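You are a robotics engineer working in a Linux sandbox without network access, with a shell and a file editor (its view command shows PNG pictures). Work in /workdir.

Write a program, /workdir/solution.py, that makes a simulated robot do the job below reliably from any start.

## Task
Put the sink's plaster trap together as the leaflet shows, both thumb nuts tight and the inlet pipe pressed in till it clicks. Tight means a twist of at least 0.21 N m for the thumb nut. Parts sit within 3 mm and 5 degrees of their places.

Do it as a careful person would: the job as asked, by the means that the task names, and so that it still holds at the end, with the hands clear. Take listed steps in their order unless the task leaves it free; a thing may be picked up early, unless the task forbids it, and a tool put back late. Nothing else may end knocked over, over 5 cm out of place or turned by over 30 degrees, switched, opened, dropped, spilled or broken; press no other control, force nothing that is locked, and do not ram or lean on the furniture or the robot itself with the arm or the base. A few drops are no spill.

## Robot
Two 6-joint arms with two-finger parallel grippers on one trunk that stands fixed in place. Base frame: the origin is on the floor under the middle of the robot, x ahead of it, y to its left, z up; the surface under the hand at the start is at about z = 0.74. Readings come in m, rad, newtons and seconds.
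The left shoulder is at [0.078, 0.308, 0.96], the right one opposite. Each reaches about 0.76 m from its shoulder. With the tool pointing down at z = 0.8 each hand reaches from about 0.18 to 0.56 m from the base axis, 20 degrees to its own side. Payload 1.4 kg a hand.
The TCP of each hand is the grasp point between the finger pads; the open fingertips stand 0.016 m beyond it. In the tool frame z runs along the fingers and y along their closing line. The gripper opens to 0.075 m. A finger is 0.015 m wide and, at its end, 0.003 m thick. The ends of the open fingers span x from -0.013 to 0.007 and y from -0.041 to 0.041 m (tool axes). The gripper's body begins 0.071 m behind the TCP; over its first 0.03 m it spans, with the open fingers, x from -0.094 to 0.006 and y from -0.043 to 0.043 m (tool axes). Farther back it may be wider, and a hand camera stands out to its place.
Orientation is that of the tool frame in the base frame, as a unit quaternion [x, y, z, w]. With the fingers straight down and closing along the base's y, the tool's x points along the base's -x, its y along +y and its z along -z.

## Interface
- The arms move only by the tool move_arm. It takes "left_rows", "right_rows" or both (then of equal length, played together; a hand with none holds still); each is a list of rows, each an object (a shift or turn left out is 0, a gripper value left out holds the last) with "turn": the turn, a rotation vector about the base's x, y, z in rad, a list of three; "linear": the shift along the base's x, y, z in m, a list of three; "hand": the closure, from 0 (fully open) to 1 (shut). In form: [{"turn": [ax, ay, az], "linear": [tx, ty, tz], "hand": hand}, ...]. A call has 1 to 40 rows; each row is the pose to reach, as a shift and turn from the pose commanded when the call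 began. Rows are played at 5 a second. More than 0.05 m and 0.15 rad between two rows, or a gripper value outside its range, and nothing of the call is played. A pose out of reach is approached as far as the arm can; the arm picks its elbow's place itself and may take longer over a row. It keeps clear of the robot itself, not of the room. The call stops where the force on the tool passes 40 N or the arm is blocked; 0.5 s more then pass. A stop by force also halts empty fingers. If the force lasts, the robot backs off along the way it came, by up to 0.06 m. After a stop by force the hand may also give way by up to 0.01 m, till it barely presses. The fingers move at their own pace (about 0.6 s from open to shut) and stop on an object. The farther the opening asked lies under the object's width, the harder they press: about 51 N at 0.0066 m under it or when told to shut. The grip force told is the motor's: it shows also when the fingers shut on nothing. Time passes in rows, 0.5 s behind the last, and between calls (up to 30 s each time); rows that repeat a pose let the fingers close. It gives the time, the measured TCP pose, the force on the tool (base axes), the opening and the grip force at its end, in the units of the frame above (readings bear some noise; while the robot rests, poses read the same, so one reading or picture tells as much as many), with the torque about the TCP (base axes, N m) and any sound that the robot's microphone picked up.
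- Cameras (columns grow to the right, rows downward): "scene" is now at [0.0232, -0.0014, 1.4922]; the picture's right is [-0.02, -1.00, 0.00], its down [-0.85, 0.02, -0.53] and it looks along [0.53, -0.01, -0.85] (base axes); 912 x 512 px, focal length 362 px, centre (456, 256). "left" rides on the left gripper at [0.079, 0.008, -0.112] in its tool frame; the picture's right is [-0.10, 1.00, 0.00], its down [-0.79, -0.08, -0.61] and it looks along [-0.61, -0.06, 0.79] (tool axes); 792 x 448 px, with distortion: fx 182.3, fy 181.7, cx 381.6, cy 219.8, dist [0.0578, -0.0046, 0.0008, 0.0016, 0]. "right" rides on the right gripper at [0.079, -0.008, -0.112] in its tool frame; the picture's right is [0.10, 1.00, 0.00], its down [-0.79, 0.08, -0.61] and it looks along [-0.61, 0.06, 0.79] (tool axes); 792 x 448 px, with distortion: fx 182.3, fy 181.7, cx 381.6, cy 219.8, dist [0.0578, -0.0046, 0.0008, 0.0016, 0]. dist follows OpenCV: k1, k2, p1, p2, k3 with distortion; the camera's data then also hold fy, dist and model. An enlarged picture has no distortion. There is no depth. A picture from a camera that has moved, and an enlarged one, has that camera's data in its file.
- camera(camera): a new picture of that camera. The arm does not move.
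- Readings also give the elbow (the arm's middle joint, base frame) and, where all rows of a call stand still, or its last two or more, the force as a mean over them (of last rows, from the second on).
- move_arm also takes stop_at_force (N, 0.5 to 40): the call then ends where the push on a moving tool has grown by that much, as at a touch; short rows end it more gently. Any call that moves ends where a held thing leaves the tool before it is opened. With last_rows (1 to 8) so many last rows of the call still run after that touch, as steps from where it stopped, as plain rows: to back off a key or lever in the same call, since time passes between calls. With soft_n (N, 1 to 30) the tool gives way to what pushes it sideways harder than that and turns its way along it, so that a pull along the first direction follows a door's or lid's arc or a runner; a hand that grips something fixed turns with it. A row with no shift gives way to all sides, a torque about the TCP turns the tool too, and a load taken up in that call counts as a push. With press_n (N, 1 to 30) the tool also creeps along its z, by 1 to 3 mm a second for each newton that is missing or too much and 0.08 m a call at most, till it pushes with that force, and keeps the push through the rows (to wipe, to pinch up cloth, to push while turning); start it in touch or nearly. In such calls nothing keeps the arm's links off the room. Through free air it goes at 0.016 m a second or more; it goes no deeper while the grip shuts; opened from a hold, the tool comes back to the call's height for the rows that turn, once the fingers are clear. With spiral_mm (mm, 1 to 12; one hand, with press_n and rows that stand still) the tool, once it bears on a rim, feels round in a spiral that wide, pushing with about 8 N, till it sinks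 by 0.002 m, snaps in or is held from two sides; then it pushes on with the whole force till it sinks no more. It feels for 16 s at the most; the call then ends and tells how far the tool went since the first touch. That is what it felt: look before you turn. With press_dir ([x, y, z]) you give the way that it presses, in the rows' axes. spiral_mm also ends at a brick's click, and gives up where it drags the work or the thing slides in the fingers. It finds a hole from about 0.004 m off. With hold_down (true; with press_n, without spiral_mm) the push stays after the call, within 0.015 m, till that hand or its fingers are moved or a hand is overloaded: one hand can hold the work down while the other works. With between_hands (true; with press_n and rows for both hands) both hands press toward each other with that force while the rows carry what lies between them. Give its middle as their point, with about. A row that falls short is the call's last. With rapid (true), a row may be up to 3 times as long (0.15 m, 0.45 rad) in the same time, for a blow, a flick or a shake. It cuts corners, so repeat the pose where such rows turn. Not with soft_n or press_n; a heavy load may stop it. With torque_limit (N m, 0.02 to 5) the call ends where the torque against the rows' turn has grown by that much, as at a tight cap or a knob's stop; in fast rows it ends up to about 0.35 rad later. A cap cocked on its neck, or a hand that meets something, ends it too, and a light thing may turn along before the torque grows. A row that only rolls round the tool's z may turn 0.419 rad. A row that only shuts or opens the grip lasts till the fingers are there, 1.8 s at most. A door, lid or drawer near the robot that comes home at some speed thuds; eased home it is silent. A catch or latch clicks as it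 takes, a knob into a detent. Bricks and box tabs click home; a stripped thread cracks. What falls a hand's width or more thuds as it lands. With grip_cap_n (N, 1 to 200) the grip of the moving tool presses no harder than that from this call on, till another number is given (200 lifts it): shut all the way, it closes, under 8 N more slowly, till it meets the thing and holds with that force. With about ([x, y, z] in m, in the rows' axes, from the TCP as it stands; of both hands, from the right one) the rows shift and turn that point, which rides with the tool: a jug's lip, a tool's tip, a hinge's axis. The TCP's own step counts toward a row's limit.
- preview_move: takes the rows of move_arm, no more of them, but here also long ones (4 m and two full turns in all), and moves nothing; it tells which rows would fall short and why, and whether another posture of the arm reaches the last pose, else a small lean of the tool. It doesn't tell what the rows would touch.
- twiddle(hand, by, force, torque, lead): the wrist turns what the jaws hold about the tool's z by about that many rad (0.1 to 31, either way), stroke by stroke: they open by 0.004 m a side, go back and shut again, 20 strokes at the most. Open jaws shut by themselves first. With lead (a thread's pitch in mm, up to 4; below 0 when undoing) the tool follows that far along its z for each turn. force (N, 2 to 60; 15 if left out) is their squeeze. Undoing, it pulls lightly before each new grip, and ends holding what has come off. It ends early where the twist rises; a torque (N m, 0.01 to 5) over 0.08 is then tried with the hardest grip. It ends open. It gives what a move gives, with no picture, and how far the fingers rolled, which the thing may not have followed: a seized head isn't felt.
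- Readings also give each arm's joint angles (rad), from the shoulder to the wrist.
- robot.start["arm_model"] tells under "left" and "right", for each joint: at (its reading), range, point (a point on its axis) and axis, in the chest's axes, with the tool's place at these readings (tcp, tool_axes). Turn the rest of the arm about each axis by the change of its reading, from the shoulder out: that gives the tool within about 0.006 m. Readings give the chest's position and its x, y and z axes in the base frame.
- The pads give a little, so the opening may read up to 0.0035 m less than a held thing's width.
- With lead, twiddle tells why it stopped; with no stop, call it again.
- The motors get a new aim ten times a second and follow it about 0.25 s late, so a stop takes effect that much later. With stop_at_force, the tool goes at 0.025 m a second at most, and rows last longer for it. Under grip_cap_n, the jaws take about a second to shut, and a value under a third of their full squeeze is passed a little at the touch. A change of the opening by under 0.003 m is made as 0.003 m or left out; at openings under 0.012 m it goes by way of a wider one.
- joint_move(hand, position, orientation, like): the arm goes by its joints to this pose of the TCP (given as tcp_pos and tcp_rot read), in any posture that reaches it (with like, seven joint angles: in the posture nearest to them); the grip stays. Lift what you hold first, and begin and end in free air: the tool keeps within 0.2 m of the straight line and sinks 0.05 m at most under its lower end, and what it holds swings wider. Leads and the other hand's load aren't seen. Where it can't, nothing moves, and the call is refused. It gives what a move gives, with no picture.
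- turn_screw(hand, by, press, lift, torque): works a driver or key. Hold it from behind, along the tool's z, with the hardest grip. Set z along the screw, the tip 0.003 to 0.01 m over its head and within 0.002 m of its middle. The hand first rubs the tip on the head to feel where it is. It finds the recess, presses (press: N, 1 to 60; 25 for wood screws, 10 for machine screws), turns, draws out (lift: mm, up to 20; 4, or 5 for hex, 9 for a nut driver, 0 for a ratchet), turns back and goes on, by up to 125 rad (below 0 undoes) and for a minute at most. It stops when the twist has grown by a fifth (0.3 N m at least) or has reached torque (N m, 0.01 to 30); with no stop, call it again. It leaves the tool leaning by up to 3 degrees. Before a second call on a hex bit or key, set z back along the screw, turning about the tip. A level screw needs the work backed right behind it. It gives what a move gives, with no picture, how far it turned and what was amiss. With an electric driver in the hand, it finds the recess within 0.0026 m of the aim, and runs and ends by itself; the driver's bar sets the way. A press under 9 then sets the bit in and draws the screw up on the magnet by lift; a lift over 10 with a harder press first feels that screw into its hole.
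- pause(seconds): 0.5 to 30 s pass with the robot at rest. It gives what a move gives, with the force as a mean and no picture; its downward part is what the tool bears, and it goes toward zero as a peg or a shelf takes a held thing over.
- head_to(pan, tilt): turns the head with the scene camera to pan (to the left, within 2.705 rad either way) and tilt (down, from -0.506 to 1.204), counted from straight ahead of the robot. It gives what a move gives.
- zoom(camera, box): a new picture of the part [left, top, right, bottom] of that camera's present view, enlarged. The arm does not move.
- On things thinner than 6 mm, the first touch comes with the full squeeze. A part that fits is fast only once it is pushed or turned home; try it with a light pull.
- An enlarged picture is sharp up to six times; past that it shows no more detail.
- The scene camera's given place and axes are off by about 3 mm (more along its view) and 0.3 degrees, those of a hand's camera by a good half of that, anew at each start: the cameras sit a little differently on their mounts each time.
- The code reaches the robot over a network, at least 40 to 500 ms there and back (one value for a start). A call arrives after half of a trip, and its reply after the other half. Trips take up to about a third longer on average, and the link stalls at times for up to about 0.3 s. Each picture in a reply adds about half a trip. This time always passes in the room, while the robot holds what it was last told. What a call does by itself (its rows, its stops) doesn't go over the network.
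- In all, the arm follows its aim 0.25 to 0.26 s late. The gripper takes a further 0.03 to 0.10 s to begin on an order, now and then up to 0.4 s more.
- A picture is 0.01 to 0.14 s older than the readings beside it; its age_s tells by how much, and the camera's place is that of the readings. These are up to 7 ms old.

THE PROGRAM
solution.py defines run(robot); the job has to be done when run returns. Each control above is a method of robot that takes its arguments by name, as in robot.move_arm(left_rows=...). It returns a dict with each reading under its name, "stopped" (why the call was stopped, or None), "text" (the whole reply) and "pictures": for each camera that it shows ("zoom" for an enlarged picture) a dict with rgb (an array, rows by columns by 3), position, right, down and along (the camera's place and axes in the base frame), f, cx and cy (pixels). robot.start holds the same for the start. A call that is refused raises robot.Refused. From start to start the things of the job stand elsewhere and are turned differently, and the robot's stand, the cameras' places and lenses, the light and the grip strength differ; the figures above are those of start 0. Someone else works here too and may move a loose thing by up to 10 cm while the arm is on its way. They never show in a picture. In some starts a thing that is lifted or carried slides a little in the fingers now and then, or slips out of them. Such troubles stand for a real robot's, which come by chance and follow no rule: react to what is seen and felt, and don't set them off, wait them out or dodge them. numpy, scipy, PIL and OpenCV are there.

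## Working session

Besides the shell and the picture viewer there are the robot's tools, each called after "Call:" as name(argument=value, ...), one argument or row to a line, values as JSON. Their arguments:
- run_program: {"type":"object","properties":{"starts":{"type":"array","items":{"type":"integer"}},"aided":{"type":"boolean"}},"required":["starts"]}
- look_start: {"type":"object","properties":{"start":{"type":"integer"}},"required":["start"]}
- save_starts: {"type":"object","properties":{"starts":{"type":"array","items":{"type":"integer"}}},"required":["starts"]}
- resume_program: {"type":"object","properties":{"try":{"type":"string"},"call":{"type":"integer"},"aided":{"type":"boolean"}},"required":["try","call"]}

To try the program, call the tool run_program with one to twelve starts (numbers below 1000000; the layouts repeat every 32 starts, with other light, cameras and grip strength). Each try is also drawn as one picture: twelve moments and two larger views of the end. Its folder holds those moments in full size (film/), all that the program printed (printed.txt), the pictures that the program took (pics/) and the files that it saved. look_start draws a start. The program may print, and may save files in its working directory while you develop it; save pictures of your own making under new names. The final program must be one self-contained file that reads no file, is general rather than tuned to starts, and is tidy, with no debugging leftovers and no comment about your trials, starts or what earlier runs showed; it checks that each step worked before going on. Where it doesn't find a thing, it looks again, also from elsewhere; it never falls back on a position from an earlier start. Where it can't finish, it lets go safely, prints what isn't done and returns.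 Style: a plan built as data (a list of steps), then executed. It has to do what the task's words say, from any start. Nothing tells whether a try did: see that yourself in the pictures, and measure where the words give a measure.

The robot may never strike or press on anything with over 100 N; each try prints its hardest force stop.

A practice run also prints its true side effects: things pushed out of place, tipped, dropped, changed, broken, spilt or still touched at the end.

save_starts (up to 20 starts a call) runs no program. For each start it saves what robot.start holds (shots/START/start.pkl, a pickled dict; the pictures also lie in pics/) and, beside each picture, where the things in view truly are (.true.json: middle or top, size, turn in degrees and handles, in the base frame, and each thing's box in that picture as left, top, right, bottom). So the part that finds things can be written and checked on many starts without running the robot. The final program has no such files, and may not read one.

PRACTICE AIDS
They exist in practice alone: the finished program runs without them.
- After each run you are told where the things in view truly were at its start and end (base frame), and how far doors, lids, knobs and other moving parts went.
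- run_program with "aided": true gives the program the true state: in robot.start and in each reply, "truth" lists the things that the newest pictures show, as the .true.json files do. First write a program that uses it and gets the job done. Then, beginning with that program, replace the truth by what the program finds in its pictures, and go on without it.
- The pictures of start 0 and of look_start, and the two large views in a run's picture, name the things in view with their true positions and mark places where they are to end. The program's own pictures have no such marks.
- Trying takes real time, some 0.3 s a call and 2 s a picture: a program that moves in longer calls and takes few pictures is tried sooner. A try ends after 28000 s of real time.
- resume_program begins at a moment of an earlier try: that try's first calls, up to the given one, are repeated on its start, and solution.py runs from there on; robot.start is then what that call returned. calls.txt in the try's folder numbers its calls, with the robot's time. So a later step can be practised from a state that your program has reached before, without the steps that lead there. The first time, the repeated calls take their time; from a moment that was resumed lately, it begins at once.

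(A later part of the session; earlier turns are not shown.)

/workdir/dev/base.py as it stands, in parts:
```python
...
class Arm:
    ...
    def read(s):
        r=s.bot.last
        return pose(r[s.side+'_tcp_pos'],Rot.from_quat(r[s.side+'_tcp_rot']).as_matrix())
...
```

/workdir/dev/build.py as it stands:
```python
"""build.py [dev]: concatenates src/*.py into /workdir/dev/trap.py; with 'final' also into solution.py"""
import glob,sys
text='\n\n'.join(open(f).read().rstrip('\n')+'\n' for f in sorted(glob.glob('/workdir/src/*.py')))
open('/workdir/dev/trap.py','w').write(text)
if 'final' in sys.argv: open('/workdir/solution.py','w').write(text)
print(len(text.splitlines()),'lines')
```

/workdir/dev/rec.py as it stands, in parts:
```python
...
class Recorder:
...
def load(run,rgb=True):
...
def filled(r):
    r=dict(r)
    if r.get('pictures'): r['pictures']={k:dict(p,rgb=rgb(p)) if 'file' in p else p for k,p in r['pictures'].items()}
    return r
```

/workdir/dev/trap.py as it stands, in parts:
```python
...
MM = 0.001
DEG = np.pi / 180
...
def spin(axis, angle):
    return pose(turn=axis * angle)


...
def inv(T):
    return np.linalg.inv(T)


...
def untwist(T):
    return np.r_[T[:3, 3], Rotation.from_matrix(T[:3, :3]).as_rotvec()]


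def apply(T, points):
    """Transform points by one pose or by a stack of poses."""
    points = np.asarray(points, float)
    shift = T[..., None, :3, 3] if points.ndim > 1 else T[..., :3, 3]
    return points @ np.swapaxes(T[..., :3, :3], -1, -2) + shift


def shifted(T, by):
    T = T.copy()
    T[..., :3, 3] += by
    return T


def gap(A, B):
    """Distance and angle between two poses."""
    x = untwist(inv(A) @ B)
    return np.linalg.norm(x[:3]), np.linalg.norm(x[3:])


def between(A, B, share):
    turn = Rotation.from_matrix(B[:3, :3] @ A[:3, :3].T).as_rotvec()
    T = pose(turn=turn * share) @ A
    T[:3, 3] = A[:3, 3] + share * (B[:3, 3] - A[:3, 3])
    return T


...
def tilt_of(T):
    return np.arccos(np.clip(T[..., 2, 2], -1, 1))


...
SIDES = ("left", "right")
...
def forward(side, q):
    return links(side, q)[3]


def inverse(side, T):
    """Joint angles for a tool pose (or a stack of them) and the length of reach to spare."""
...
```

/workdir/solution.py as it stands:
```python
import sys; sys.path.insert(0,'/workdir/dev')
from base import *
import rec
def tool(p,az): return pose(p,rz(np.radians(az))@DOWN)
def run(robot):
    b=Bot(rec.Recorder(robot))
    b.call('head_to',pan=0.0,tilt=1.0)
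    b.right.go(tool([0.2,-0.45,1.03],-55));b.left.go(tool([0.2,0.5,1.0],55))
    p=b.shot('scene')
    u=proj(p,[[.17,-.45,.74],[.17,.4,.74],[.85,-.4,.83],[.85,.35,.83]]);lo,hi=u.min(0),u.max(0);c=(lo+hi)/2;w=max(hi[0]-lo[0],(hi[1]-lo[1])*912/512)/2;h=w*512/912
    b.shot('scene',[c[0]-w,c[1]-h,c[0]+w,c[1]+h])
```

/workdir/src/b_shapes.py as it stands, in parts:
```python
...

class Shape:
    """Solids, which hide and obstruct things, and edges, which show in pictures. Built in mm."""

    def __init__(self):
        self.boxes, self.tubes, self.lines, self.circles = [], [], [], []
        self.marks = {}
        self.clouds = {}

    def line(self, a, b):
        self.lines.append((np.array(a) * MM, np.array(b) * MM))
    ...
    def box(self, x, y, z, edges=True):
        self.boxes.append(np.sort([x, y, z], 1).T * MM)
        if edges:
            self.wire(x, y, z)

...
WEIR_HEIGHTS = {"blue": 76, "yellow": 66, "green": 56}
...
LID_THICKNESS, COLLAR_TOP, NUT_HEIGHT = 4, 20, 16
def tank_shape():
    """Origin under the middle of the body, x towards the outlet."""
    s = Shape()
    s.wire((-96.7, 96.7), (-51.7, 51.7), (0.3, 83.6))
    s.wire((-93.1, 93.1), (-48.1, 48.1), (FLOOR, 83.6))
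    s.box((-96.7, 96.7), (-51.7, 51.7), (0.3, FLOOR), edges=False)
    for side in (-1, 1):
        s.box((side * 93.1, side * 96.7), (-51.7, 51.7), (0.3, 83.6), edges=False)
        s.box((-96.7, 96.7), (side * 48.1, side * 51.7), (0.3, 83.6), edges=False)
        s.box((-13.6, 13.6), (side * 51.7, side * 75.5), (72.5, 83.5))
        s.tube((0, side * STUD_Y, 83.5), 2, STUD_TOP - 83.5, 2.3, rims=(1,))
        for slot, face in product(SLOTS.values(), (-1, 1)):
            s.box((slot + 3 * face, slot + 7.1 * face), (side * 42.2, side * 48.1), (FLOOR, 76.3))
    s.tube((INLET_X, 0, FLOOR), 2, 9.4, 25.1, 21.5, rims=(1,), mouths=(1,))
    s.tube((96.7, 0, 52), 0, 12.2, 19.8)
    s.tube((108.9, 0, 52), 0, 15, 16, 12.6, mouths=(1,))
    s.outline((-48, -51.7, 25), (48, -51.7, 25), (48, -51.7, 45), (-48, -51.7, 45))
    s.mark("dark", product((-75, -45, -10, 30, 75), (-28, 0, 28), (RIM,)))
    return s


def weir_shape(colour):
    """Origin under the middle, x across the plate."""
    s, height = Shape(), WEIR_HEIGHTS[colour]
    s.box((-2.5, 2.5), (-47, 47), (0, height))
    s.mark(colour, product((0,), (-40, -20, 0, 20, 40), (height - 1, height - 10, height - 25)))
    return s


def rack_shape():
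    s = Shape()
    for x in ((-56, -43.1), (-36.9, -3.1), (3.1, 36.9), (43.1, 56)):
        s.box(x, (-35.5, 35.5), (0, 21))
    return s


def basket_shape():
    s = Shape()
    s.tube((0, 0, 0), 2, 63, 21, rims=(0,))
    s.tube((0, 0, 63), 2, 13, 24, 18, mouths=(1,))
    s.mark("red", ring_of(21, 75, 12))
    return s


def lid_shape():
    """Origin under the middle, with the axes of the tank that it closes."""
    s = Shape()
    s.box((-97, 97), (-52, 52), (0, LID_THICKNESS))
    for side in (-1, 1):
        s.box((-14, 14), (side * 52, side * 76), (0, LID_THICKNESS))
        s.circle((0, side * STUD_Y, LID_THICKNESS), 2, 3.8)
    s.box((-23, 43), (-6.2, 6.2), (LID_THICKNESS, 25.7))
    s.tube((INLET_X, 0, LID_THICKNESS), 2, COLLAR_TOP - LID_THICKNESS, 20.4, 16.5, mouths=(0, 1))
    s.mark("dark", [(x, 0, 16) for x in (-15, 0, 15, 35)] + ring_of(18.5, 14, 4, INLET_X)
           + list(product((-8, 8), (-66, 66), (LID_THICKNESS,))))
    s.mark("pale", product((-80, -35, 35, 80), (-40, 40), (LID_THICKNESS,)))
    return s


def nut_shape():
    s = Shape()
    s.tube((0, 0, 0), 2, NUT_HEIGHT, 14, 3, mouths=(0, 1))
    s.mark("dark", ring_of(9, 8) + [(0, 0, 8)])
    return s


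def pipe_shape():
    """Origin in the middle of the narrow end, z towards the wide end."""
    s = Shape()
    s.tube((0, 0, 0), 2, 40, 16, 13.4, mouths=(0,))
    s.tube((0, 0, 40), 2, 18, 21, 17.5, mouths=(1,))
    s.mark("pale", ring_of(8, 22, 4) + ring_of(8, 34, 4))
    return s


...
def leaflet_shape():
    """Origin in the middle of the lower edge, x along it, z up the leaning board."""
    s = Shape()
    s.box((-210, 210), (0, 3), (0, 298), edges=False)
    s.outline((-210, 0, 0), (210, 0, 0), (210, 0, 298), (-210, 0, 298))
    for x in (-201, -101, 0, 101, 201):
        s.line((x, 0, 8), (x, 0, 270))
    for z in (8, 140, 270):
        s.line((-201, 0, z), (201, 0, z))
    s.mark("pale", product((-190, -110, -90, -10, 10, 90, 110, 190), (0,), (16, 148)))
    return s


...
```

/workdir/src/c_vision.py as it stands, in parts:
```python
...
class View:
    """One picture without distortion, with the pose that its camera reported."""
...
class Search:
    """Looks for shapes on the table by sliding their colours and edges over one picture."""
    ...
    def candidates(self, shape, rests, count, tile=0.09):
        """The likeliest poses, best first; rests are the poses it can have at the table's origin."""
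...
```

Call:
run_program(
  starts=[1,2,3,5,7,8,11,13],
  aided=true,
)

```text
start 1: the program ran to its end; ended at 6 s after 5 calls; force stops 0; side effects: none; picture: runs/009_start1/film.png
truly, at the start (base frame, m): trap tank middle [0.559, -0.057, 0.792], turned -89.0 degrees; tall blue weir middle [0.5, 0.15, 0.784], turned -90.0 degrees; middle yellow weir middle [0.5, 0.11, 0.779], turned -90.0 degrees; low green weir middle [0.5, 0.19, 0.774], turned -90.0 degrees; strainer basket middle [0.543, -0.284, 0.778], turned 108.0 degrees; trap lid middle [0.381, -0.044, 0.753], turned -92.0 degrees; thumb nut middle [0.509, -0.204, 0.748], turned 101.0 degrees; thumb nut middle [0.312, -0.212, 0.748], turned 162.0 degrees; inlet pipe middle [0.631, -0.254, 0.759], turned 103.0 degrees; brown mailer right front ear middle [0.338, 0.499, 0.741], turned to -0.0 degrees (shut 90.0, open 0.0); yellow pot middle [0.4, 0.352, 0.754], turned -78.0 degrees; brown mailer right inner wall middle [0.411, 0.434, 0.741], turned to 0.0 degrees (shut 90.0, open 0.0); brown mailer right wall top middle [0.411, 0.462, 0.741], turned to 0.0 degrees (shut 90.0, open 0.0); brown mailer right outer wall middle [0.411, 0.491, 0.741], turned to -0.0 degrees (shut 90.0, open 0.0); plaster tablet middle [0.485, 0.348, 0.75], turned -4.0 degrees; brown mailer front wall middle [0.337, 0.62, 0.741], turned to 0.0 degrees (shut 90.0, open 0.0)
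truly, at the end (base frame, m): trap tank middle [0.559, -0.057, 0.792], turned -89.0 degrees; tall blue weir middle [0.5, 0.15, 0.784], turned -90.0 degrees; middle yellow weir middle [0.5, 0.11, 0.779], turned -90.0 degrees; low green weir middle [0.5, 0.19, 0.774], turned -90.0 degrees; strainer basket middle [0.543, -0.284, 0.778], turned 108.0 degrees; trap lid middle [0.381, -0.044, 0.753], turned -92.0 degrees; thumb nut middle [0.509, -0.204, 0.748], turned 101.0 degrees; thumb nut middle [0.312, -0.212, 0.748], turned 162.0 degrees; inlet pipe middle [0.631, -0.254, 0.759], turned 103.0 degrees; brown mailer right front ear middle [0.338, 0.499, 0.741], turned to -0.0 degrees (shut 90.0, open 0.0); brown mailer front wall middle [0.337, 0.62, 0.741], turned to 0.0 degrees (shut 90.0, open 0.0); brown mailer right outer wall middle [0.411, 0.491, 0.741], turned to -0.0 degrees (shut 90.0, open 0.0); brown mailer right wall top middle [0.411, 0.462, 0.741], turned to 0.0 degrees (shut 90.0, open 0.0); brown mailer right inner wall middle [0.411, 0.434, 0.741], turned to 0.0 degrees (shut 90.0, open 0.0); yellow pot middle [0.4, 0.352, 0.754], turned -78.0 degrees; brown mailer middle [0.411, 0.62, 0.741], turned -90.0 degrees
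truly, parts that move: brown mailer right front ear turns from 90 (shut) to 0 (open) degrees: -0 at the start, -0 to -0 on the way, -0 at the end; brown mailer right inner wall turns from 90 (shut) to 0 (open) degrees: 0 at the start, 0 to 0 on the way, 0 at the end; brown mailer right wall top turns from 90 (shut) to 0 (open) degrees: 0 at the start, 0 to 0 on the way, 0 at the end; brown mailer right outer wall turns from 90 (shut) to 0 (open) degrees: -0 at the start, -0 to -0 on the way, -0 at the end; brown mailer front wall turns from 90 (shut) to 0 (open) degrees: 0 at the start, 0 to 0 on the way, 0 at the end

start 2: the program ran to its end; ended at 6 s after 5 calls; force stops 0; side effects: none; picture: runs/009_start2/film.png
truly, at the start (base frame, m): trap tank middle [0.481, -0.065, 0.792], turned -180.0 degrees; tall blue weir middle [0.7, 0.0, 0.784], turned 180.0 degrees; middle yellow weir middle [0.66, 0.0, 0.779], turned 180.0 degrees; low green weir middle [0.74, 0.0, 0.774], turned 180.0 degrees; strainer basket middle [0.275, -0.226, 0.778], turned -51.0 degrees; trap lid middle [0.521, 0.138, 0.753], turned 179.0 degrees; thumb nut middle [0.362, 0.168, 0.748], turned -124.0 degrees; thumb nut middle [0.279, 0.062, 0.748], turned 142.0 degrees; inlet pipe middle [0.281, -0.025, 0.759], turned 40.0 degrees; trap leaflet middle [0.549, -0.281, 0.873], turned 176.0 degrees
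truly, at the end (base frame, m): trap tank middle [0.481, -0.065, 0.792], turned -180.0 degrees; tall blue weir middle [0.7, 0.0, 0.784], turned 180.0 degrees; middle yellow weir middle [0.66, 0.0, 0.779], turned 180.0 degrees; low green weir middle [0.74, 0.0, 0.774], turned 180.0 degrees; strainer basket middle [0.275, -0.226, 0.778], turned -51.0 degrees; trap lid middle [0.521, 0.138, 0.753], turned 179.0 degrees; thumb nut middle [0.362, 0.168, 0.748], turned -124.0 degrees; thumb nut middle [0.279, 0.062, 0.748], turned 142.0 degrees; inlet pipe middle [0.281, -0.025, 0.759], turned 40.0 degrees; trap leaflet middle [0.549, -0.281, 0.873], turned 176.0 degrees

start 3: the program ran to its end; ended at 7 s after 5 calls; force stops 0; side effects: none; picture: runs/009_start3/film.png
truly, at the start (base frame, m): trap tank middle [0.626, -0.049, 0.792], turned -87.0 degrees; tall blue weir middle [0.55, 0.15, 0.784], turned -90.0 degrees; middle yellow weir middle [0.55, 0.11, 0.779], turned -90.0 degrees; low green weir middle [0.55, 0.19, 0.774], turned -90.0 degrees; strainer basket middle [0.458, -0.274, 0.778], turned 108.0 degrees; trap lid middle [0.437, -0.061, 0.753], turned -85.0 degrees; thumb nut middle [0.389, -0.266, 0.748], turned -100.0 degrees; thumb nut middle [0.537, -0.273, 0.748], turned 83.0 degrees; inlet pipe middle [0.634, -0.262, 0.759], turned -37.0 degrees; brown mailer right front ear middle [0.388, 0.499, 0.741], turned to -0.0 degrees (shut 90.0, open 0.0); yellow pot middle [0.45, 0.352, 0.754], turned -78.0 degrees; brown mailer right inner wall middle [0.461, 0.434, 0.741], turned to 0.0 degrees (shut 90.0, open 0.0); brown mailer right wall top middle [0.461, 0.462, 0.741], turned to 0.0 degrees (shut 90.0, open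 0.0); brown mailer right outer wall middle [0.461, 0.491, 0.741], turned to -0.0 degrees (shut 90.0, open 0.0); brown mailer front wall middle [0.387, 0.62, 0.741], turned to 0.0 degrees (shut 90.0, open 0.0); plaster tablet middle [0.535, 0.348, 0.75], turned -4.0 degrees
truly, at the end (base frame, m): trap tank middle [0.626, -0.049, 0.792], turned -87.0 degrees; tall blue weir middle [0.55, 0.15, 0.784], turned -90.0 degrees; middle yellow weir middle [0.55, 0.11, 0.779], turned -90.0 degrees; low green weir middle [0.55, 0.19, 0.774], turned -90.0 degrees; strainer basket middle [0.458, -0.274, 0.778], turned 108.0 degrees; trap lid middle [0.437, -0.061, 0.753], turned -85.0 degrees; thumb nut middle [0.389, -0.266, 0.748], turned -100.0 degrees; thumb nut middle [0.537, -0.273, 0.748], turned 83.0 degrees; inlet pipe middle [0.634, -0.262, 0.759], turned -37.0 degrees; brown mailer right front ear middle [0.388, 0.499, 0.741], turned to -0.0 degrees (shut 90.0, open 0.0); brown mailer front wall middle [0.387, 0.62, 0.741], turned to 0.0 degrees (shut 90.0, open 0.0); brown mailer right outer wall middle [0.461, 0.491, 0.741], turned to -0.0 degrees (shut 90.0, open 0.0); brown mailer right wall top middle [0.461, 0.462, 0.741], turned to 0.0 degrees (shut 90.0, open 0.0); brown mailer right inner wall middle [0.461, 0.434, 0.741], turned to 0.0 degrees (shut 90.0, open 0.0); yellow pot middle [0.45, 0.352, 0.754], turned -78.0 degrees; brown mailer middle [0.461, 0.62, 0.741], turned -90.0 degrees
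truly, parts that move: brown mailer right front ear turns from 90 (shut) to 0 (open) degrees: -0 at the start, -0 to -0 on the way, -0 at the end; brown mailer right inner wall turns from 90 (shut) to 0 (open) degrees: 0 at the start, 0 to 0 on the way, 0 at the end; brown mailer right wall top turns from 90 (shut) to 0 (open) degrees: 0 at the start, 0 to 0 on the way, 0 at the end; brown mailer right outer wall turns from 90 (shut) to 0 (open) degrees: -0 at the start, -0 to -0 on the way, -0 at the end; brown mailer front wall turns from 90 (shut) to 0 (open) degrees: 0 at the start, 0 to 0 on the way, 0 at the end

start 5: the program ran to its end; ended at 8 s after 5 calls; force stops 0; side effects: none; picture: runs/009_start5/film.png
truly, at the start (base frame, m): trap tank middle [0.539, -0.048, 0.792], turned -89.0 degrees; tall blue weir middle [0.45, 0.15, 0.784], turned -90.0 degrees; middle yellow weir middle [0.45, 0.11, 0.779], turned -90.0 degrees; low green weir middle [0.45, 0.19, 0.774], turned -90.0 degrees; strainer basket middle [0.515, -0.216, 0.778], turned -150.0 degrees; trap lid middle [0.306, -0.051, 0.753], turned -111.0 degrees; thumb nut middle [0.571, -0.292, 0.748], turned -43.0 degrees; thumb nut middle [0.321, -0.223, 0.748], turned -131.0 degrees; inlet pipe middle [0.408, -0.239, 0.759], turned 89.0 degrees; yellow pot middle [0.35, 0.352, 0.754], turned -78.0 degrees; plaster tablet middle [0.435, 0.348, 0.75], turned -4.0 degrees
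truly, at the end (base frame, m): trap tank middle [0.539, -0.048, 0.792], turned -89.0 degrees; tall blue weir middle [0.45, 0.15, 0.784], turned -90.0 degrees; middle yellow weir middle [0.45, 0.11, 0.779], turned -90.0 degrees; low green weir middle [0.45, 0.19, 0.774], turned -90.0 degrees; strainer basket middle [0.515, -0.216, 0.778], turned -150.0 degrees; trap lid middle [0.306, -0.051, 0.753], turned -111.0 degrees; thumb nut middle [0.571, -0.292, 0.748], turned -43.0 degrees; thumb nut middle [0.321, -0.223, 0.748], turned -131.0 degrees; inlet pipe middle [0.408, -0.239, 0.759], turned 89.0 degrees; brown mailer right front ear middle [0.288, 0.499, 0.741], turned to -0.0 degrees (shut 90.0, open 0.0); brown mailer right outer wall middle [0.361, 0.491, 0.741], turned to -0.0 degrees (shut 90.0, open 0.0); brown mailer front wall middle [0.287, 0.62, 0.741], turned to 0.0 degrees (shut 90.0, open 0.0); brown mailer right wall top middle [0.361, 0.462, 0.741], turned to 0.0 degrees (shut 90.0, open 0.0); brown mailer right inner wall middle [0.361, 0.434, 0.741], turned to 0.0 degrees (shut 90.0, open 0.0); yellow pot middle [0.35, 0.352, 0.754], turned -78.0 degrees; brown mailer middle [0.361, 0.62, 0.741], turned -90.0 degrees
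truly, parts that move: brown mailer right front ear turns from 90 (shut) to 0 (open) degrees: -0 at the start, -0 to -0 on the way, -0 at the end; brown mailer right outer wall turns from 90 (shut) to 0 (open) degrees: -0 at the start, -0 to -0 on the way, -0 at the end; brown mailer front wall turns from 90 (shut) to 0 (open) degrees: 0 at the start, 0 to 0 on the way, 0 at the end; brown mailer right wall top turns from 90 (shut) to 0 (open) degrees: 0 at the start, 0 to 0 on the way, 0 at the end; brown mailer right inner wall turns from 90 (shut) to 0 (open) degrees: 0 at the start, 0 to 0 on the way, 0 at the end

start 7: the program ran to its end; ended at 7 s after 5 calls; force stops 0; side effects: none; picture: runs/009_start7/film.png
truly, at the start (base frame, m): trap tank middle [0.627, 0.002, 0.792], turned -90.0 degrees; tall blue weir middle [0.55, 0.2, 0.784], turned -90.0 degrees; middle yellow weir middle [0.55, 0.16, 0.779], turned -90.0 degrees; low green weir middle [0.55, 0.24, 0.774], turned -90.0 degrees; strainer basket middle [0.489, -0.133, 0.778], turned 160.0 degrees; trap lid middle [0.429, -0.001, 0.753], turned -180.0 degrees; thumb nut middle [0.588, -0.195, 0.748], turned -24.0 degrees; thumb nut middle [0.694, -0.196, 0.748], turned 144.0 degrees; inlet pipe middle [0.379, -0.187, 0.759], turned 180.0 degrees; yellow pot middle [0.45, 0.402, 0.754], turned -78.0 degrees; brown mailer right front ear middle [0.388, 0.549, 0.741], turned to -0.0 degrees (shut 90.0, open 0.0); brown mailer right inner wall middle [0.461, 0.484, 0.741], turned to 0.0 degrees (shut 90.0, open 0.0); brown mailer right wall top middle [0.461, 0.512, 0.741], turned to 0.0 degrees (shut 90.0, open 0.0); brown mailer right outer wall middle [0.461,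 0.541, 0.741], turned to -0.0 degrees (shut 90.0, open 0.0); plaster tablet middle [0.535, 0.398, 0.75], turned -4.0 degrees; brown mailer front wall middle [0.386, 0.67, 0.741], turned to 0.0 degrees (shut 90.0, open 0.0)
truly, at the end (base frame, m): trap tank middle [0.627, 0.002, 0.792], turned -90.0 degrees; tall blue weir middle [0.55, 0.2, 0.784], turned -90.0 degrees; middle yellow weir middle [0.55, 0.16, 0.779], turned -90.0 degrees; low green weir middle [0.55, 0.24, 0.774], turned -90.0 degrees; strainer basket middle [0.489, -0.133, 0.778], turned 160.0 degrees; trap lid middle [0.429, -0.001, 0.753], turned -180.0 degrees; thumb nut middle [0.588, -0.195, 0.748], turned -24.0 degrees; thumb nut middle [0.694, -0.196, 0.748], turned 144.0 degrees; inlet pipe middle [0.379, -0.187, 0.759], turned 180.0 degrees; brown mailer right front ear middle [0.388, 0.549, 0.741], turned to -0.0 degrees (shut 90.0, open 0.0); yellow pot middle [0.45, 0.402, 0.754], turned -78.0 degrees; brown mailer front wall middle [0.386, 0.67, 0.741], turned to 0.0 degrees (shut 90.0, open 0.0); brown mailer right inner wall middle [0.461, 0.484, 0.741], turned to 0.0 degrees (shut 90.0, open 0.0); brown mailer right wall top middle [0.461, 0.512, 0.741], turned to 0.0 degrees (shut 90.0, open 0.0); brown mailer right outer wall middle [0.461, 0.541, 0.741], turned to -0.0 degrees (shut 90.0, open 0.0); brown mailer middle [0.461, 0.67, 0.741], turned -90.0 degrees
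truly, parts that move: brown mailer right front ear turns from 90 (shut) to 0 (open) degrees: -0 at the start, -0 to -0 on the way, -0 at the end; brown mailer right inner wall turns from 90 (shut) to 0 (open) degrees: 0 at the start, 0 to 0 on the way, 0 at the end; brown mailer right wall top turns from 90 (shut) to 0 (open) degrees: 0 at the start, 0 to 0 on the way, 0 at the end; brown mailer right outer wall turns from 90 (shut) to 0 (open) degrees: -0 at the start, -0 to -0 on the way, -0 at the end; brown mailer front wall turns from 90 (shut) to 0 (open) degrees: 0 at the start, 0 to 0 on the way, 0 at the end

start 8: the program ran to its end; ended at 7 s after 5 calls; force stops 0; side effects: none; picture: runs/009_start8/film.png
truly, at the start (base frame, m): trap tank middle [0.619, 0.018, 0.792], turned -96.0 degrees; tall blue weir middle [0.55, 0.25, 0.784], turned -90.0 degrees; middle yellow weir middle [0.55, 0.21, 0.779], turned -90.0 degrees; low green weir middle [0.55, 0.29, 0.774], turned -90.0 degrees; strainer basket middle [0.482, -0.105, 0.778], turned -57.0 degrees; trap lid middle [0.428, 0.054, 0.753], turned -86.0 degrees; thumb nut middle [0.533, -0.171, 0.748], turned 4.0 degrees; thumb nut middle [0.69, -0.155, 0.748], turned -94.0 degrees; inlet pipe middle [0.601, -0.154, 0.759], turned 131.0 degrees; yellow pot middle [0.45, 0.452, 0.754], turned -78.0 degrees; brown mailer right front ear middle [0.388, 0.599, 0.741], turned to -0.0 degrees (shut 90.0, open 0.0); brown mailer right inner wall middle [0.461, 0.534, 0.741], turned to 0.0 degrees (shut 90.0, open 0.0); brown mailer right wall top middle [0.461, 0.562, 0.741], turned to 0.0 degrees (shut 90.0, open 0.0); brown mailer right outer wall middle [0.461, 0.591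, 0.741], turned to -0.0 degrees (shut 90.0, open 0.0); plaster tablet middle [0.535, 0.448, 0.75], turned -4.0 degrees; brown mailer front wall middle [0.387, 0.72, 0.741], turned to 0.0 degrees (shut 90.0, open 0.0)
truly, at the end (base frame, m): trap tank middle [0.619, 0.018, 0.792], turned -96.0 degrees; tall blue weir middle [0.55, 0.25, 0.784], turned -90.0 degrees; middle yellow weir middle [0.55, 0.21, 0.779], turned -90.0 degrees; low green weir middle [0.55, 0.29, 0.774], turned -90.0 degrees; strainer basket middle [0.482, -0.105, 0.778], turned -57.0 degrees; trap lid middle [0.428, 0.054, 0.753], turned -86.0 degrees; thumb nut middle [0.533, -0.171, 0.748], turned 4.0 degrees; thumb nut middle [0.69, -0.155, 0.748], turned -94.0 degrees; inlet pipe middle [0.601, -0.154, 0.759], turned 131.0 degrees; brown mailer right front ear middle [0.388, 0.599, 0.741], turned to -0.0 degrees (shut 90.0, open 0.0); yellow pot middle [0.45, 0.452, 0.754], turned -78.0 degrees; brown mailer right inner wall middle [0.461, 0.534, 0.741], turned to 0.0 degrees (shut 90.0, open 0.0); brown mailer right wall top middle [0.461, 0.562, 0.741], turned to 0.0 degrees (shut 90.0, open 0.0); brown mailer right outer wall middle [0.461, 0.591, 0.741], turned to -0.0 degrees (shut 90.0, open 0.0); brown mailer front wall middle [0.387, 0.72, 0.741], turned to 0.0 degrees (shut 90.0, open 0.0); brown mailer middle [0.461, 0.72, 0.741], turned -90.0 degrees
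truly, parts that move: brown mailer right front ear turns from 90 (shut) to 0 (open) degrees: -0 at the start, -0 to -0 on the way, -0 at the end; brown mailer right inner wall turns from 90 (shut) to 0 (open) degrees: 0 at the start, 0 to 0 on the way, 0 at the end; brown mailer right wall top turns from 90 (shut) to 0 (open) degrees: 0 at the start, 0 to 0 on the way, 0 at the end; brown mailer right outer wall turns from 90 (shut) to 0 (open) degrees: -0 at the start, -0 to -0 on the way, -0 at the end; brown mailer front wall turns from 90 (shut) to 0 (open) degrees: 0 at the start, 0 to 0 on the way, 0 at the end

start 11: the program ran to its end; ended at 9 s after 5 calls; force stops 0; side effects: none; picture: runs/009_start11/film.png
truly, at the start (base frame, m): trap tank middle [0.463, -0.069, 0.792], turned -175.0 degrees; tall blue weir middle [0.7, 0.0, 0.784], turned 180.0 degrees; middle yellow weir middle [0.66, 0.0, 0.779], turned 180.0 degrees; low green weir middle [0.74, 0.0, 0.774], turned 180.0 degrees; strainer basket middle [0.343, 0.077, 0.778], turned 94.0 degrees; trap lid middle [0.727, 0.158, 0.753], turned -179.0 degrees; thumb nut middle [0.306, 0.166, 0.748], turned 8.0 degrees; thumb nut middle [0.307, -0.013, 0.748], turned -90.0 degrees; inlet pipe middle [0.444, 0.086, 0.759], turned -105.0 degrees; trap leaflet middle [0.521, -0.313, 0.873], turned -179.0 degrees
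truly, at the end (base frame, m): trap tank middle [0.463, -0.069, 0.792], turned -175.0 degrees; tall blue weir middle [0.7, 0.0, 0.784], turned 180.0 degrees; middle yellow weir middle [0.66, 0.0, 0.779], turned 180.0 degrees; low green weir middle [0.74, 0.0, 0.774], turned 180.0 degrees; strainer basket middle [0.343, 0.077, 0.778], turned 94.0 degrees; trap lid middle [0.727, 0.158, 0.753], turned -179.0 degrees; thumb nut middle [0.306, 0.166, 0.748], turned 8.0 degrees; thumb nut middle [0.307, -0.013, 0.748], turned -90.0 degrees; inlet pipe middle [0.444, 0.086, 0.759], turned -105.0 degrees; trap leaflet middle [0.521, -0.313, 0.873], turned -179.0 degrees

start 13: the program ran to its end; ended at 7 s after 5 calls; force stops 0; side effects: none; picture: runs/009_start13/film.png
truly, at the start (base frame, m): trap tank middle [0.576, -0.117, 0.792], turned -89.0 degrees; tall blue weir middle [0.5, 0.1, 0.784], turned -90.0 degrees; middle yellow weir middle [0.5, 0.06, 0.779], turned -90.0 degrees; low green weir middle [0.5, 0.14, 0.774], turned -90.0 degrees; strainer basket middle [0.446, -0.265, 0.778], turned 23.0 degrees; trap lid middle [0.372, -0.072, 0.753], turned 104.0 degrees; thumb nut middle [0.376, -0.278, 0.748], turned 55.0 degrees; thumb nut middle [0.534, -0.328, 0.748], turned 59.0 degrees; inlet pipe middle [0.653, -0.274, 0.759], turned 15.0 degrees; brown mailer right front ear middle [0.338, 0.449, 0.741], turned to -0.0 degrees (shut 90.0, open 0.0); yellow pot middle [0.4, 0.302, 0.754], turned -78.0 degrees; brown mailer right inner wall middle [0.411, 0.384, 0.741], turned to 0.0 degrees (shut 90.0, open 0.0); brown mailer right wall top middle [0.411, 0.412, 0.741], turned to 0.0 degrees (shut 90.0, open 0.0); brown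 mailer right outer wall middle [0.411, 0.441, 0.741], turned to -0.0 degrees (shut 90.0, open 0.0); brown mailer front wall middle [0.336, 0.57, 0.741], turned to 0.0 degrees (shut 90.0, open 0.0); brown mailer right back ear middle [0.484, 0.449, 0.741], turned to 0.0 degrees (shut 90.0, open 0.0)
truly, at the end (base frame, m): trap tank middle [0.576, -0.117, 0.792], turned -89.0 degrees; tall blue weir middle [0.5, 0.1, 0.784], turned -90.0 degrees; middle yellow weir middle [0.5, 0.06, 0.779], turned -90.0 degrees; low green weir middle [0.5, 0.14, 0.774], turned -90.0 degrees; strainer basket middle [0.446, -0.265, 0.778], turned 23.0 degrees; trap lid middle [0.372, -0.072, 0.753], turned 104.0 degrees; thumb nut middle [0.376, -0.278, 0.748], turned 55.0 degrees; thumb nut middle [0.534, -0.328, 0.748], turned 59.0 degrees; inlet pipe middle [0.653, -0.274, 0.759], turned 15.0 degrees; brown mailer right front ear middle [0.338, 0.449, 0.741], turned to -0.0 degrees (shut 90.0, open 0.0); brown mailer front wall middle [0.336, 0.57, 0.741], turned to 0.0 degrees (shut 90.0, open 0.0); brown mailer right outer wall middle [0.411, 0.441, 0.741], turned to -0.0 degrees (shut 90.0, open 0.0); brown mailer middle [0.411, 0.57, 0.741], turned -90.0 degrees; brown mailer right wall top middle [0.411, 0.412, 0.741], turned to 0.0 degrees (shut 90.0, open 0.0); brown mailer right inner wall middle [0.411, 0.384, 0.741], turned to 0.0 degrees (shut 90.0, open 0.0); brown mailer left front ear middle [0.338, 0.691, 0.741], turned to -0.0 degrees (shut 90.0, open 0.0)
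truly, parts that move: brown mailer right front ear turns from 90 (shut) to 0 (open) degrees: -0 at the start, -0 to -0 on the way, -0 at the end; brown mailer right inner wall turns from 90 (shut) to 0 (open) degrees: 0 at the start, 0 to 0 on the way, 0 at the end; brown mailer right wall top turns from 90 (shut) to 0 (open) degrees: 0 at the start, 0 to 0 on the way, 0 at the end; brown mailer right outer wall turns from 90 (shut) to 0 (open) degrees: -0 at the start, -0 to -0 on the way, -0 at the end; brown mailer front wall turns from 90 (shut) to 0 (open) degrees: 0 at the start, 0 to 0 on the way, 0 at the end; brown mailer right back ear turns from 90 (shut) to 0 (open) degrees: 0 at the start, 0 to 0 on the way, 0 at the end; brown mailer left front ear turns from 90 (shut) to 0 (open) degrees: -0 at the start, -0 to -0 on the way, -0 at the end
```

```bash
cd /workdir && python3 - <<'E'
s=open('/workdir/src/b_shapes.py').read()
s=s.replace('''    def __init__(self):
        self.boxes, self.tubes, self.lines, self.circles = [], [], [], []
        self.marks = {}
        self.clouds = {}
''','''    def __init__(self, step=4, middle=(0, 0, 0), symmetry=1):
        self.step, self.middle = step * MM, np.array(middle) * MM
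        self.symmetry = symmetry
        self.boxes, self.tubes, self.lines, self.circles = [], [], [], []
        self.marks = {}
        self.clouds = {}

    def turn_between(self, A, B):
        """The angle between two poses, leaving out turns that make no difference to the shape."""
        if self.symmetry == ROUND:
            return tilt_of(inv(A) @ B)
        return min(gap(A @ spin(Z, 2 * np.pi * k / self.symmetry), B)[1] for k in range(self.symmetry))
''')
s=s.replace('''class Shape:
''','''ROUND = 24


class Shape:
''',1)
s=s.replace('''x towards the outlet."""
    s = Shape()''','''x towards the outlet."""
    s = Shape(5, (0, 0, 60))''')
s=s.replace("s, height = Shape(), WEIR_HEIGHTS[colour]","height = WEIR_HEIGHTS[colour]\n    s = Shape(3, (0, 0, height / 2), 2)")
s=s.replace('''def rack_shape():
    s = Shape()''','''def rack_shape():
    s = Shape(4, (0, 0, 10), 2)''')
s=s.replace('''def basket_shape():
    s = Shape()''','''def basket_shape():
    s = Shape(2.5, (0, 0, 38), ROUND)''')
s=s.replace('''that it closes."""
    s = Shape()''','''that it closes."""
    s = Shape(4, (0, 0, 8))''')
s=s.replace('''def nut_shape():
    s = Shape()''','''def nut_shape():
    s = Shape(1.5, (0, 0, NUT_HEIGHT / 2), ROUND)''')
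s=s.replace('''the wide end."""
    s = Shape()''','''the wide end."""
    s = Shape(2.5, (0, 0, 29), ROUND)''')
s=s.replace('''leaning board."""
    s = Shape()''','''leaning board."""
    s = Shape(12, (0, 0, 150))''')
s+='''

def link_shape(x, z):
    s = Shape()
    s.box(x, (-36, 36), z, False)
    return s


LINK_SHAPES = (link_shape((-36, 36), (0, 300)), link_shape((-90, 30), (-30, 260)),
               link_shape((-36, 36), (-30, 100)))
'''
open('/workdir/src/b_shapes.py','w').write(s)
E
cat > src/d_belief.py <<'E'
# ---------------------------------------------------------------- what is known

def spread(shift, turn):
    """Standard deviations of a twist, from mm and degrees."""
    return np.r_[np.ones(3) * shift * MM, np.ones(3) * turn * DEG]


class Belief:
    """One Gaussian over blocks of six errors each: of cameras, of joints and of the parts' poses."""

    def __init__(self):
        self.slices, self.mean, self.covariance = {}, np.zeros(0), np.zeros((0, 0))

    def __getitem__(self, name):
        return self.mean[self.slices[name]]

    def forget(self, name, deviations, keep=0.0):
        """Let a block fall back, wholly or in part, to zero with the given deviations."""
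        if name not in self.slices:
            self.slices[name] = slice(len(self.mean), len(self.mean) + 6)
            self.mean, self.covariance = np.pad(self.mean, (0, 6)), np.pad(self.covariance, (0, 6))
        block = self.slices[name]
        self.mean[block] *= keep
        self.covariance[block] *= keep
        self.covariance[:, block] *= keep
        self.doubt(name, deviations * np.sqrt(1 - keep ** 2))

    def doubt(self, name, deviations):
        block = self.slices[name]
        self.covariance[block, block] += np.diag(np.square(deviations))

    def jacobian(self, predict, names):
        """How the pose that predict() returns is twisted by the errors of the named blocks."""
        back, H = inv(predict()), np.zeros((6, len(self.mean)))
        for name, k in product(names, range(6)):
            i = self.slices[name].start + k
            self.mean[i] += 1e-6
            D = (back @ predict()) / 1e-6
            self.mean[i] -= 1e-6
            H[:, i] = D[0, 3], D[1, 3], D[2, 3], D[2, 1], D[0, 2], D[1, 0]
        return H

    def uncertainty(self, predict, names):
        H = self.jacobian(predict, names)
        return H @ self.covariance @ H.T

    def learn(self, predict, names, fit):
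        """Iterated Kalman update with a fit of the pose that predict() returns."""
        before = self.mean.copy()
        for _ in range(3):
            H = self.jacobian(predict, names)
            gain = self.covariance @ H.T @ inv(fit.information @ H @ self.covariance @ H.T + np.eye(6))
            miss = H @ (self.mean - before) - untwist(inv(fit.C) @ predict())
            self.mean = before + gain @ (fit.information @ miss + fit.pull)
        self.covariance -= gain @ fit.information @ H @ self.covariance
        self.covariance = (self.covariance + self.covariance.T) / 2


class Part:
    """A thing with a pose on the table (parent None), in a hand or on another part."""

    def __init__(self, belief, name, shape, rests):
        self.belief, self.name, self.shape, self.rests = belief, name, shape, rests
        self.parent = self.local = self.pivot = None

    def put(self, T, deviations, parent=None, pivot=None):
        """Start anew from a pose; its errors are along the parent's axes and about the pivot."""
        self.parent = parent
        self.local = T if parent is None else inv(parent.pose()) @ T
        self.pivot = apply(self.local, self.shape.middle) if pivot is None else pivot
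        self.belief.forget(self.name, deviations)

    def relative(self):
        error = self.belief[self.name]
        return pose(self.pivot + error[:3], error[3:]) @ shifted(self.local, -self.pivot)

    def pose(self):
        return self.relative() if self.parent is None else self.parent.pose() @ self.relative()

    def middle(self):
        return apply(self.pose(), self.shape.middle)

    def blocks(self):
        return [self.name] + ([] if self.parent is None else self.parent.blocks())
E
cat > dev/tfind.py <<'E'
import os;os.environ['OMP_NUM_THREADS']='1'
import sys,time,pickle,numpy as np,rec
from trap import *
np.set_printoptions(precision=3,suppress=True,linewidth=170)
def turns(rest,step,upto=360): return np.array([spin(Z,a*DEG)@rest for a in np.arange(0,upto,step)])
LY=pose((0,0,0.016))@spin(Y,83*DEG);LY=shifted(LY,-apply(LY,[0,0,.029])*[1,1,0])
K={'trap tank':(tank_shape(),turns(np.eye(4),4)),'trap lid':(lid_shape(),turns(np.eye(4),4)),
'tall blue weir':(weir_shape('blue'),turns(pose((0,0,.006)),6,180)),'middle yellow weir':(weir_shape('yellow'),turns(pose((0,0,.006)),6,180)),'low green weir':(weir_shape('green'),turns(pose((0,0,.006)),6,180)),
'strainer basket':(basket_shape(),np.eye(4)[None]),'thumb nut':(nut_shape(),np.eye(4)[None]),'inlet pipe':(pipe_shape(),turns(LY,12))}
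for run in sys.argv[1:]:
    log=rec.load('/workdir/runs/'+run);r=rec.filled(log[-1][2]);v=View('scene',r['pictures']['zoom'])
    t=time.time();S=Search(v,v.reported,[(0.17,-0.45),(0.85,0.4)]);print(run,'f',v.focal,'prep %.2f'%(time.time()-t))
    for n,(sh,rests) in K.items():
        t=time.time();c=S.candidates(sh,rests,4);tr=[x for x in r['truth'] if x['name']==n]
        out=[]
        for sc,T in c:
            m=apply(T,sh.middle+([.0135,0,0] if n=='trap tank' else 0));d=min(np.linalg.norm(m[:2]-x['centre'][:2]) for x in tr)
            out.append('%.2f@%d'%(sc,d*1000))
        print('  %-20s %.1fs'%(n,time.time()-t),*out)
E
python3 dev/build.py && cd dev && python3 tfind.py 009_start1 009_start2 009_start13
```

```text
707 lines
009_start1 f 696.5 prep 0.34
  trap tank            2.6s 0.52@2 0.35@28 0.22@43 0.22@49
  trap lid             1.6s 0.55@4 0.27@4 0.16@290 0.16@221
  tall blue weir       0.2s 0.56@4 0.23@32 0.23@30 0.16@63
  middle yellow weir   0.2s 0.55@3 0.25@30 0.14@63
  low green weir       0.2s 0.42@3 0.20@30 0.11@42 0.09@63
  strainer basket      0.0s 0.58@4
  thumb nut            0.0s 0.55@4 0.52@2 0.46@170 0.41@174
  inlet pipe           1.9s 0.42@2 0.41@138 0.38@396 0.38@370
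009_start2 f 696.7 prep 0.32
  trap tank            4.5s 0.44@15 0.42@11 0.26@30 0.22@57
  trap lid             1.8s 0.51@15 0.27@15 0.18@246 0.16@531
  tall blue weir       0.2s 0.52@16 0.17@23 0.16@21 0.05@45
  middle yellow weir   0.2s 0.64@15 0.24@46 0.20@44 0.18@37
  low green weir       0.2s 0.38@17
  strainer basket      0.0s 0.58@9
  thumb nut            0.0s 0.59@13 0.58@15 0.43@168 0.39@308
  inlet pipe           1.9s 0.44@12 0.36@375 0.36@318 0.36@372
009_start13 f 697.7 prep 0.31
  trap tank            4.7s 0.51@3 0.34@28 0.29@7 0.24@65
  trap lid             2.0s 0.45@4 0.23@4 0.20@640 0.18@420
  tall blue weir       0.2s 0.51@6 0.21@33 0.19@30 0.15@63
  middle yellow weir   0.2s 0.57@5 0.31@30 0.19@63
  low green weir       0.2s 0.48@6 0.19@30 0.10@63 0.08@42
  strainer basket      0.0s 0.56@6
  thumb nut            0.0s 0.50@4 0.43@461 0.41@203 0.40@143
  inlet pipe           1.8s 0.44@193 0.41@3 0.41@282 0.40@230
```

```bash
cd /workdir && cat > src/e_arm.py <<'E'
# ---------------------------------------------------------------- arms

FULL_OPENING = 0.075
FRICTION = np.array([0.25, 0.9, 0.7, 0.45, 0.35, 0.4]) * DEG


class Arm:
    """One arm. Joint angles are true ones: the readings plus the offsets that the cameras found."""

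    def __init__(self, world, side):
        self.world, self.side, self.belief = world, side, world.belief
        self.belief.forget(side + " joints", np.full(6, 2 * DEG))
        self.belief.forget(side + " play", np.full(6, 0.2 * DEG))
        self.belief.forget(side + " camera", spread(2, 0.25))
        self.read_joints = None
        self.read(world.robot.start)
        self.commanded, self.aim, self.heading = self.reported, self.read_joints, np.zeros(6)
        self.lead = np.stack([np.zeros(6), FRICTION], 1)
        self.lead_covariance = np.tile(np.diag([0.3, 0.2]) * DEG ** 2, (6, 1, 1))
        self.held = None

    def read(self, reply):
        self.reported = pose(reply[self.side + "_tcp_pos"],
                             Rotation.from_quat(reply[self.side + "_tcp_rot"]).as_rotvec())
        self.opening = reply[self.side + "_grip_width"]
        joints = inverse(self.side, self.reported)[0]
        moved = 0 if self.read_joints is None else np.linalg.norm(joints - self.read_joints)
        if moved > 0.004:
            self.belief.forget(self.side + " play", np.full(6, 0.2 * DEG), 0.9 * np.exp(-moved / 0.5))
        self.read_joints = joints

    def offsets(self):
        return self.belief[self.side + " joints"] + self.belief[self.side + " play"]

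    def joints(self):
        return self.read_joints + self.offsets()

    def pose(self):
        return forward(self.side, self.joints())

    def blocks(self):
        return [self.side + " joints", self.side + " play"]

    def play(self, poses, opening=None, **options):
        """Send poses, as the robot reads them, in as many rows and calls as they need."""
        rows = [self.commanded]
        for T in poses:
            last = rows[-1]
            count = int(max(np.divide(gap(last, T), (0.045, 0.14)))) + 1
            rows += [between(last, T, (k + 1) / count) for k in range(count)]
        hand = {} if opening is None else {"hand": float(np.clip(1 - opening / FULL_OPENING, 0, 1))}
        for first in range(1, len(rows), 40):
            batch, start = rows[first:first + 40], self.commanded
            turns = Rotation.from_matrix(np.array(batch)[:, :3, :3] @ start[:3, :3].T).as_rotvec()
            reply = self.world.call("move_arm", **options, **{self.side + "_rows": [
                {"linear": (T - start)[:3, 3].tolist(), "turn": turn.tolist(), **hand}
                for T, turn in zip(batch, turns)]})
            self.commanded = batch[-1]
            if reply["stopped"]:
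                self.resume()
                break
        return reply

    def resume(self):
        """After the robot has changed its own command, go on from where the arm is."""
        self.commanded, self.aim, self.heading = self.reported, self.read_joints, np.zeros(6)
        self.lead_covariance[:, 0, 0] += (0.5 * DEG) ** 2

    def command(self, aim, heading):
        return forward(self.side, aim + self.lead[:, 0] + self.lead[:, 1] * heading)

    def follow(self, path, **options):
        """Pass through joint angles, one a row, with each joint led by as much as friction holds it back."""
        poses = []
        for aim in np.array(path) - self.offsets():
            self.heading = np.clip(self.heading + (aim - self.aim) / (0.1 * DEG), -1, 1)
            self.aim = aim
            poses.append(self.command(aim, self.heading))
        return self.play(poses, **options)

    def learn_lead(self, before):
        """Correct the lead of every joint that was driven, from where it came to rest."""
        moved = np.abs(self.read_joints - before)
        seen = inverse(self.side, self.commanded)[0] - self.read_joints
        for j in np.flatnonzero(np.abs(self.heading) == 1):
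            h = np.array([1, self.heading[j]])
            P = self.lead_covariance[j] + np.diag([0.1, 0.05]) ** 2 * DEG ** 2 * (1 + 10 * moved.max())
            gain = P @ h / (h @ P @ h + (0.05 * DEG) ** 2)
            stuck = (moved[j] < 0.04 * DEG) * 0.05 * DEG * self.heading[j]
            self.lead[j] += gain * (seen[j] + stuck - h @ self.lead[j])
            self.lead_covariance[j] = P - np.outer(gain, h @ P)

    def settle(self, T, within=0.5 * MM, tries=8):
        """Nudge the joints in free air till the readings put the tool at T."""
        for _ in range(tries):
            miss, turn = gap(self.pose(), T)
            if miss < within and turn < within / 0.08:
                return True
            self.aim, before = inverse(self.side, T)[0] - self.offsets(), self.read_joints
            error = self.aim - before
            self.heading = np.sign(error) * (np.abs(error) * (0.45, 0.45, 0.35, 0.25, 0.17, 0.1) > within / 3)
            self.play([self.command(self.aim, self.heading)] * 2)
            self.learn_lead(before)
        return False

    def go(self, waypoints, pace=0.09, **options):
        """Move through joint angles, easing into each of them."""
        path, before = [self.aim + self.offsets()], self.read_joints
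        for q in waypoints:
            start = path[-1]
            count = int(1.5 * max(np.abs(q - start).max(), np.abs(q - start)[:4].sum() * 0.8) / pace) + 2
            share = np.linspace(0, 1, count + 1)[1:, None]
            path += list(start + (q - start) * share ** 2 * (3 - 2 * share))
        reply = self.follow(path[1:] + path[-1:], **options)
        if not reply["stopped"]:
            self.learn_lead(before)
        return reply
E
cat > solution.py <<'E'
import sys; sys.path.insert(0,'/workdir/dev')
from trap import *
import rec
np.set_printoptions(precision=2,suppress=True,linewidth=170)
DOWN=spin(Y,np.pi)
def tool(p,az,lean=0): return pose(p,Z*az*DEG)@spin(Y,-lean*DEG)@DOWN
class W:
    def __init__(s,robot):
        s.robot=robot;s.belief=Belief();s.arms={k:Arm(s,k) for k in SIDES}
    def call(s,n,**k):
        r=getattr(s.robot,n)(**k);s.last=r
        for a in s.arms.values():a.read(r)
        return r
def run(robot):
    w=W(rec.Recorder(robot));rng=np.random.default_rng(1)
    for side,sg in(('right',-1),('left',1)):
        a=w.arms[side]
        for i in range(3):
            T=tool([rng.uniform(.3,.4),sg*rng.uniform(0.0,.1),.93],rng.uniform(-70,0)*sg,rng.uniform(0,25))
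            a.go([inverse(side,T)[0]])
            e=lambda T:np.round(np.r_[(a.pose()-T)[:3,3]*1000,gap(a.pose(),T)[1]/DEG],1)
            print(side,'go',e(T),'jr-ik',(np.delete(w.last[side+'_joint angles'],2)-a.read_joints)/DEG)
            for k in range(6):
                if a.settle(T,0.4*MM,1):break
                print('   settle',e(T),(a.joints()-inverse(side,T)[0])/DEG,a.heading)
            for k in range(3):
                T=shifted(T,-Z*.005);b=a.read_joints;a.go([inverse(side,T)[0]]);print('   down',e(T))
            print('   lead',a.lead.T.ravel()/DEG)
        a.go([inverse(side,tool([.2,sg*.45,1.0],sg*55))[0]])
E
python3 dev/build.py
```

```text
826 lines
```

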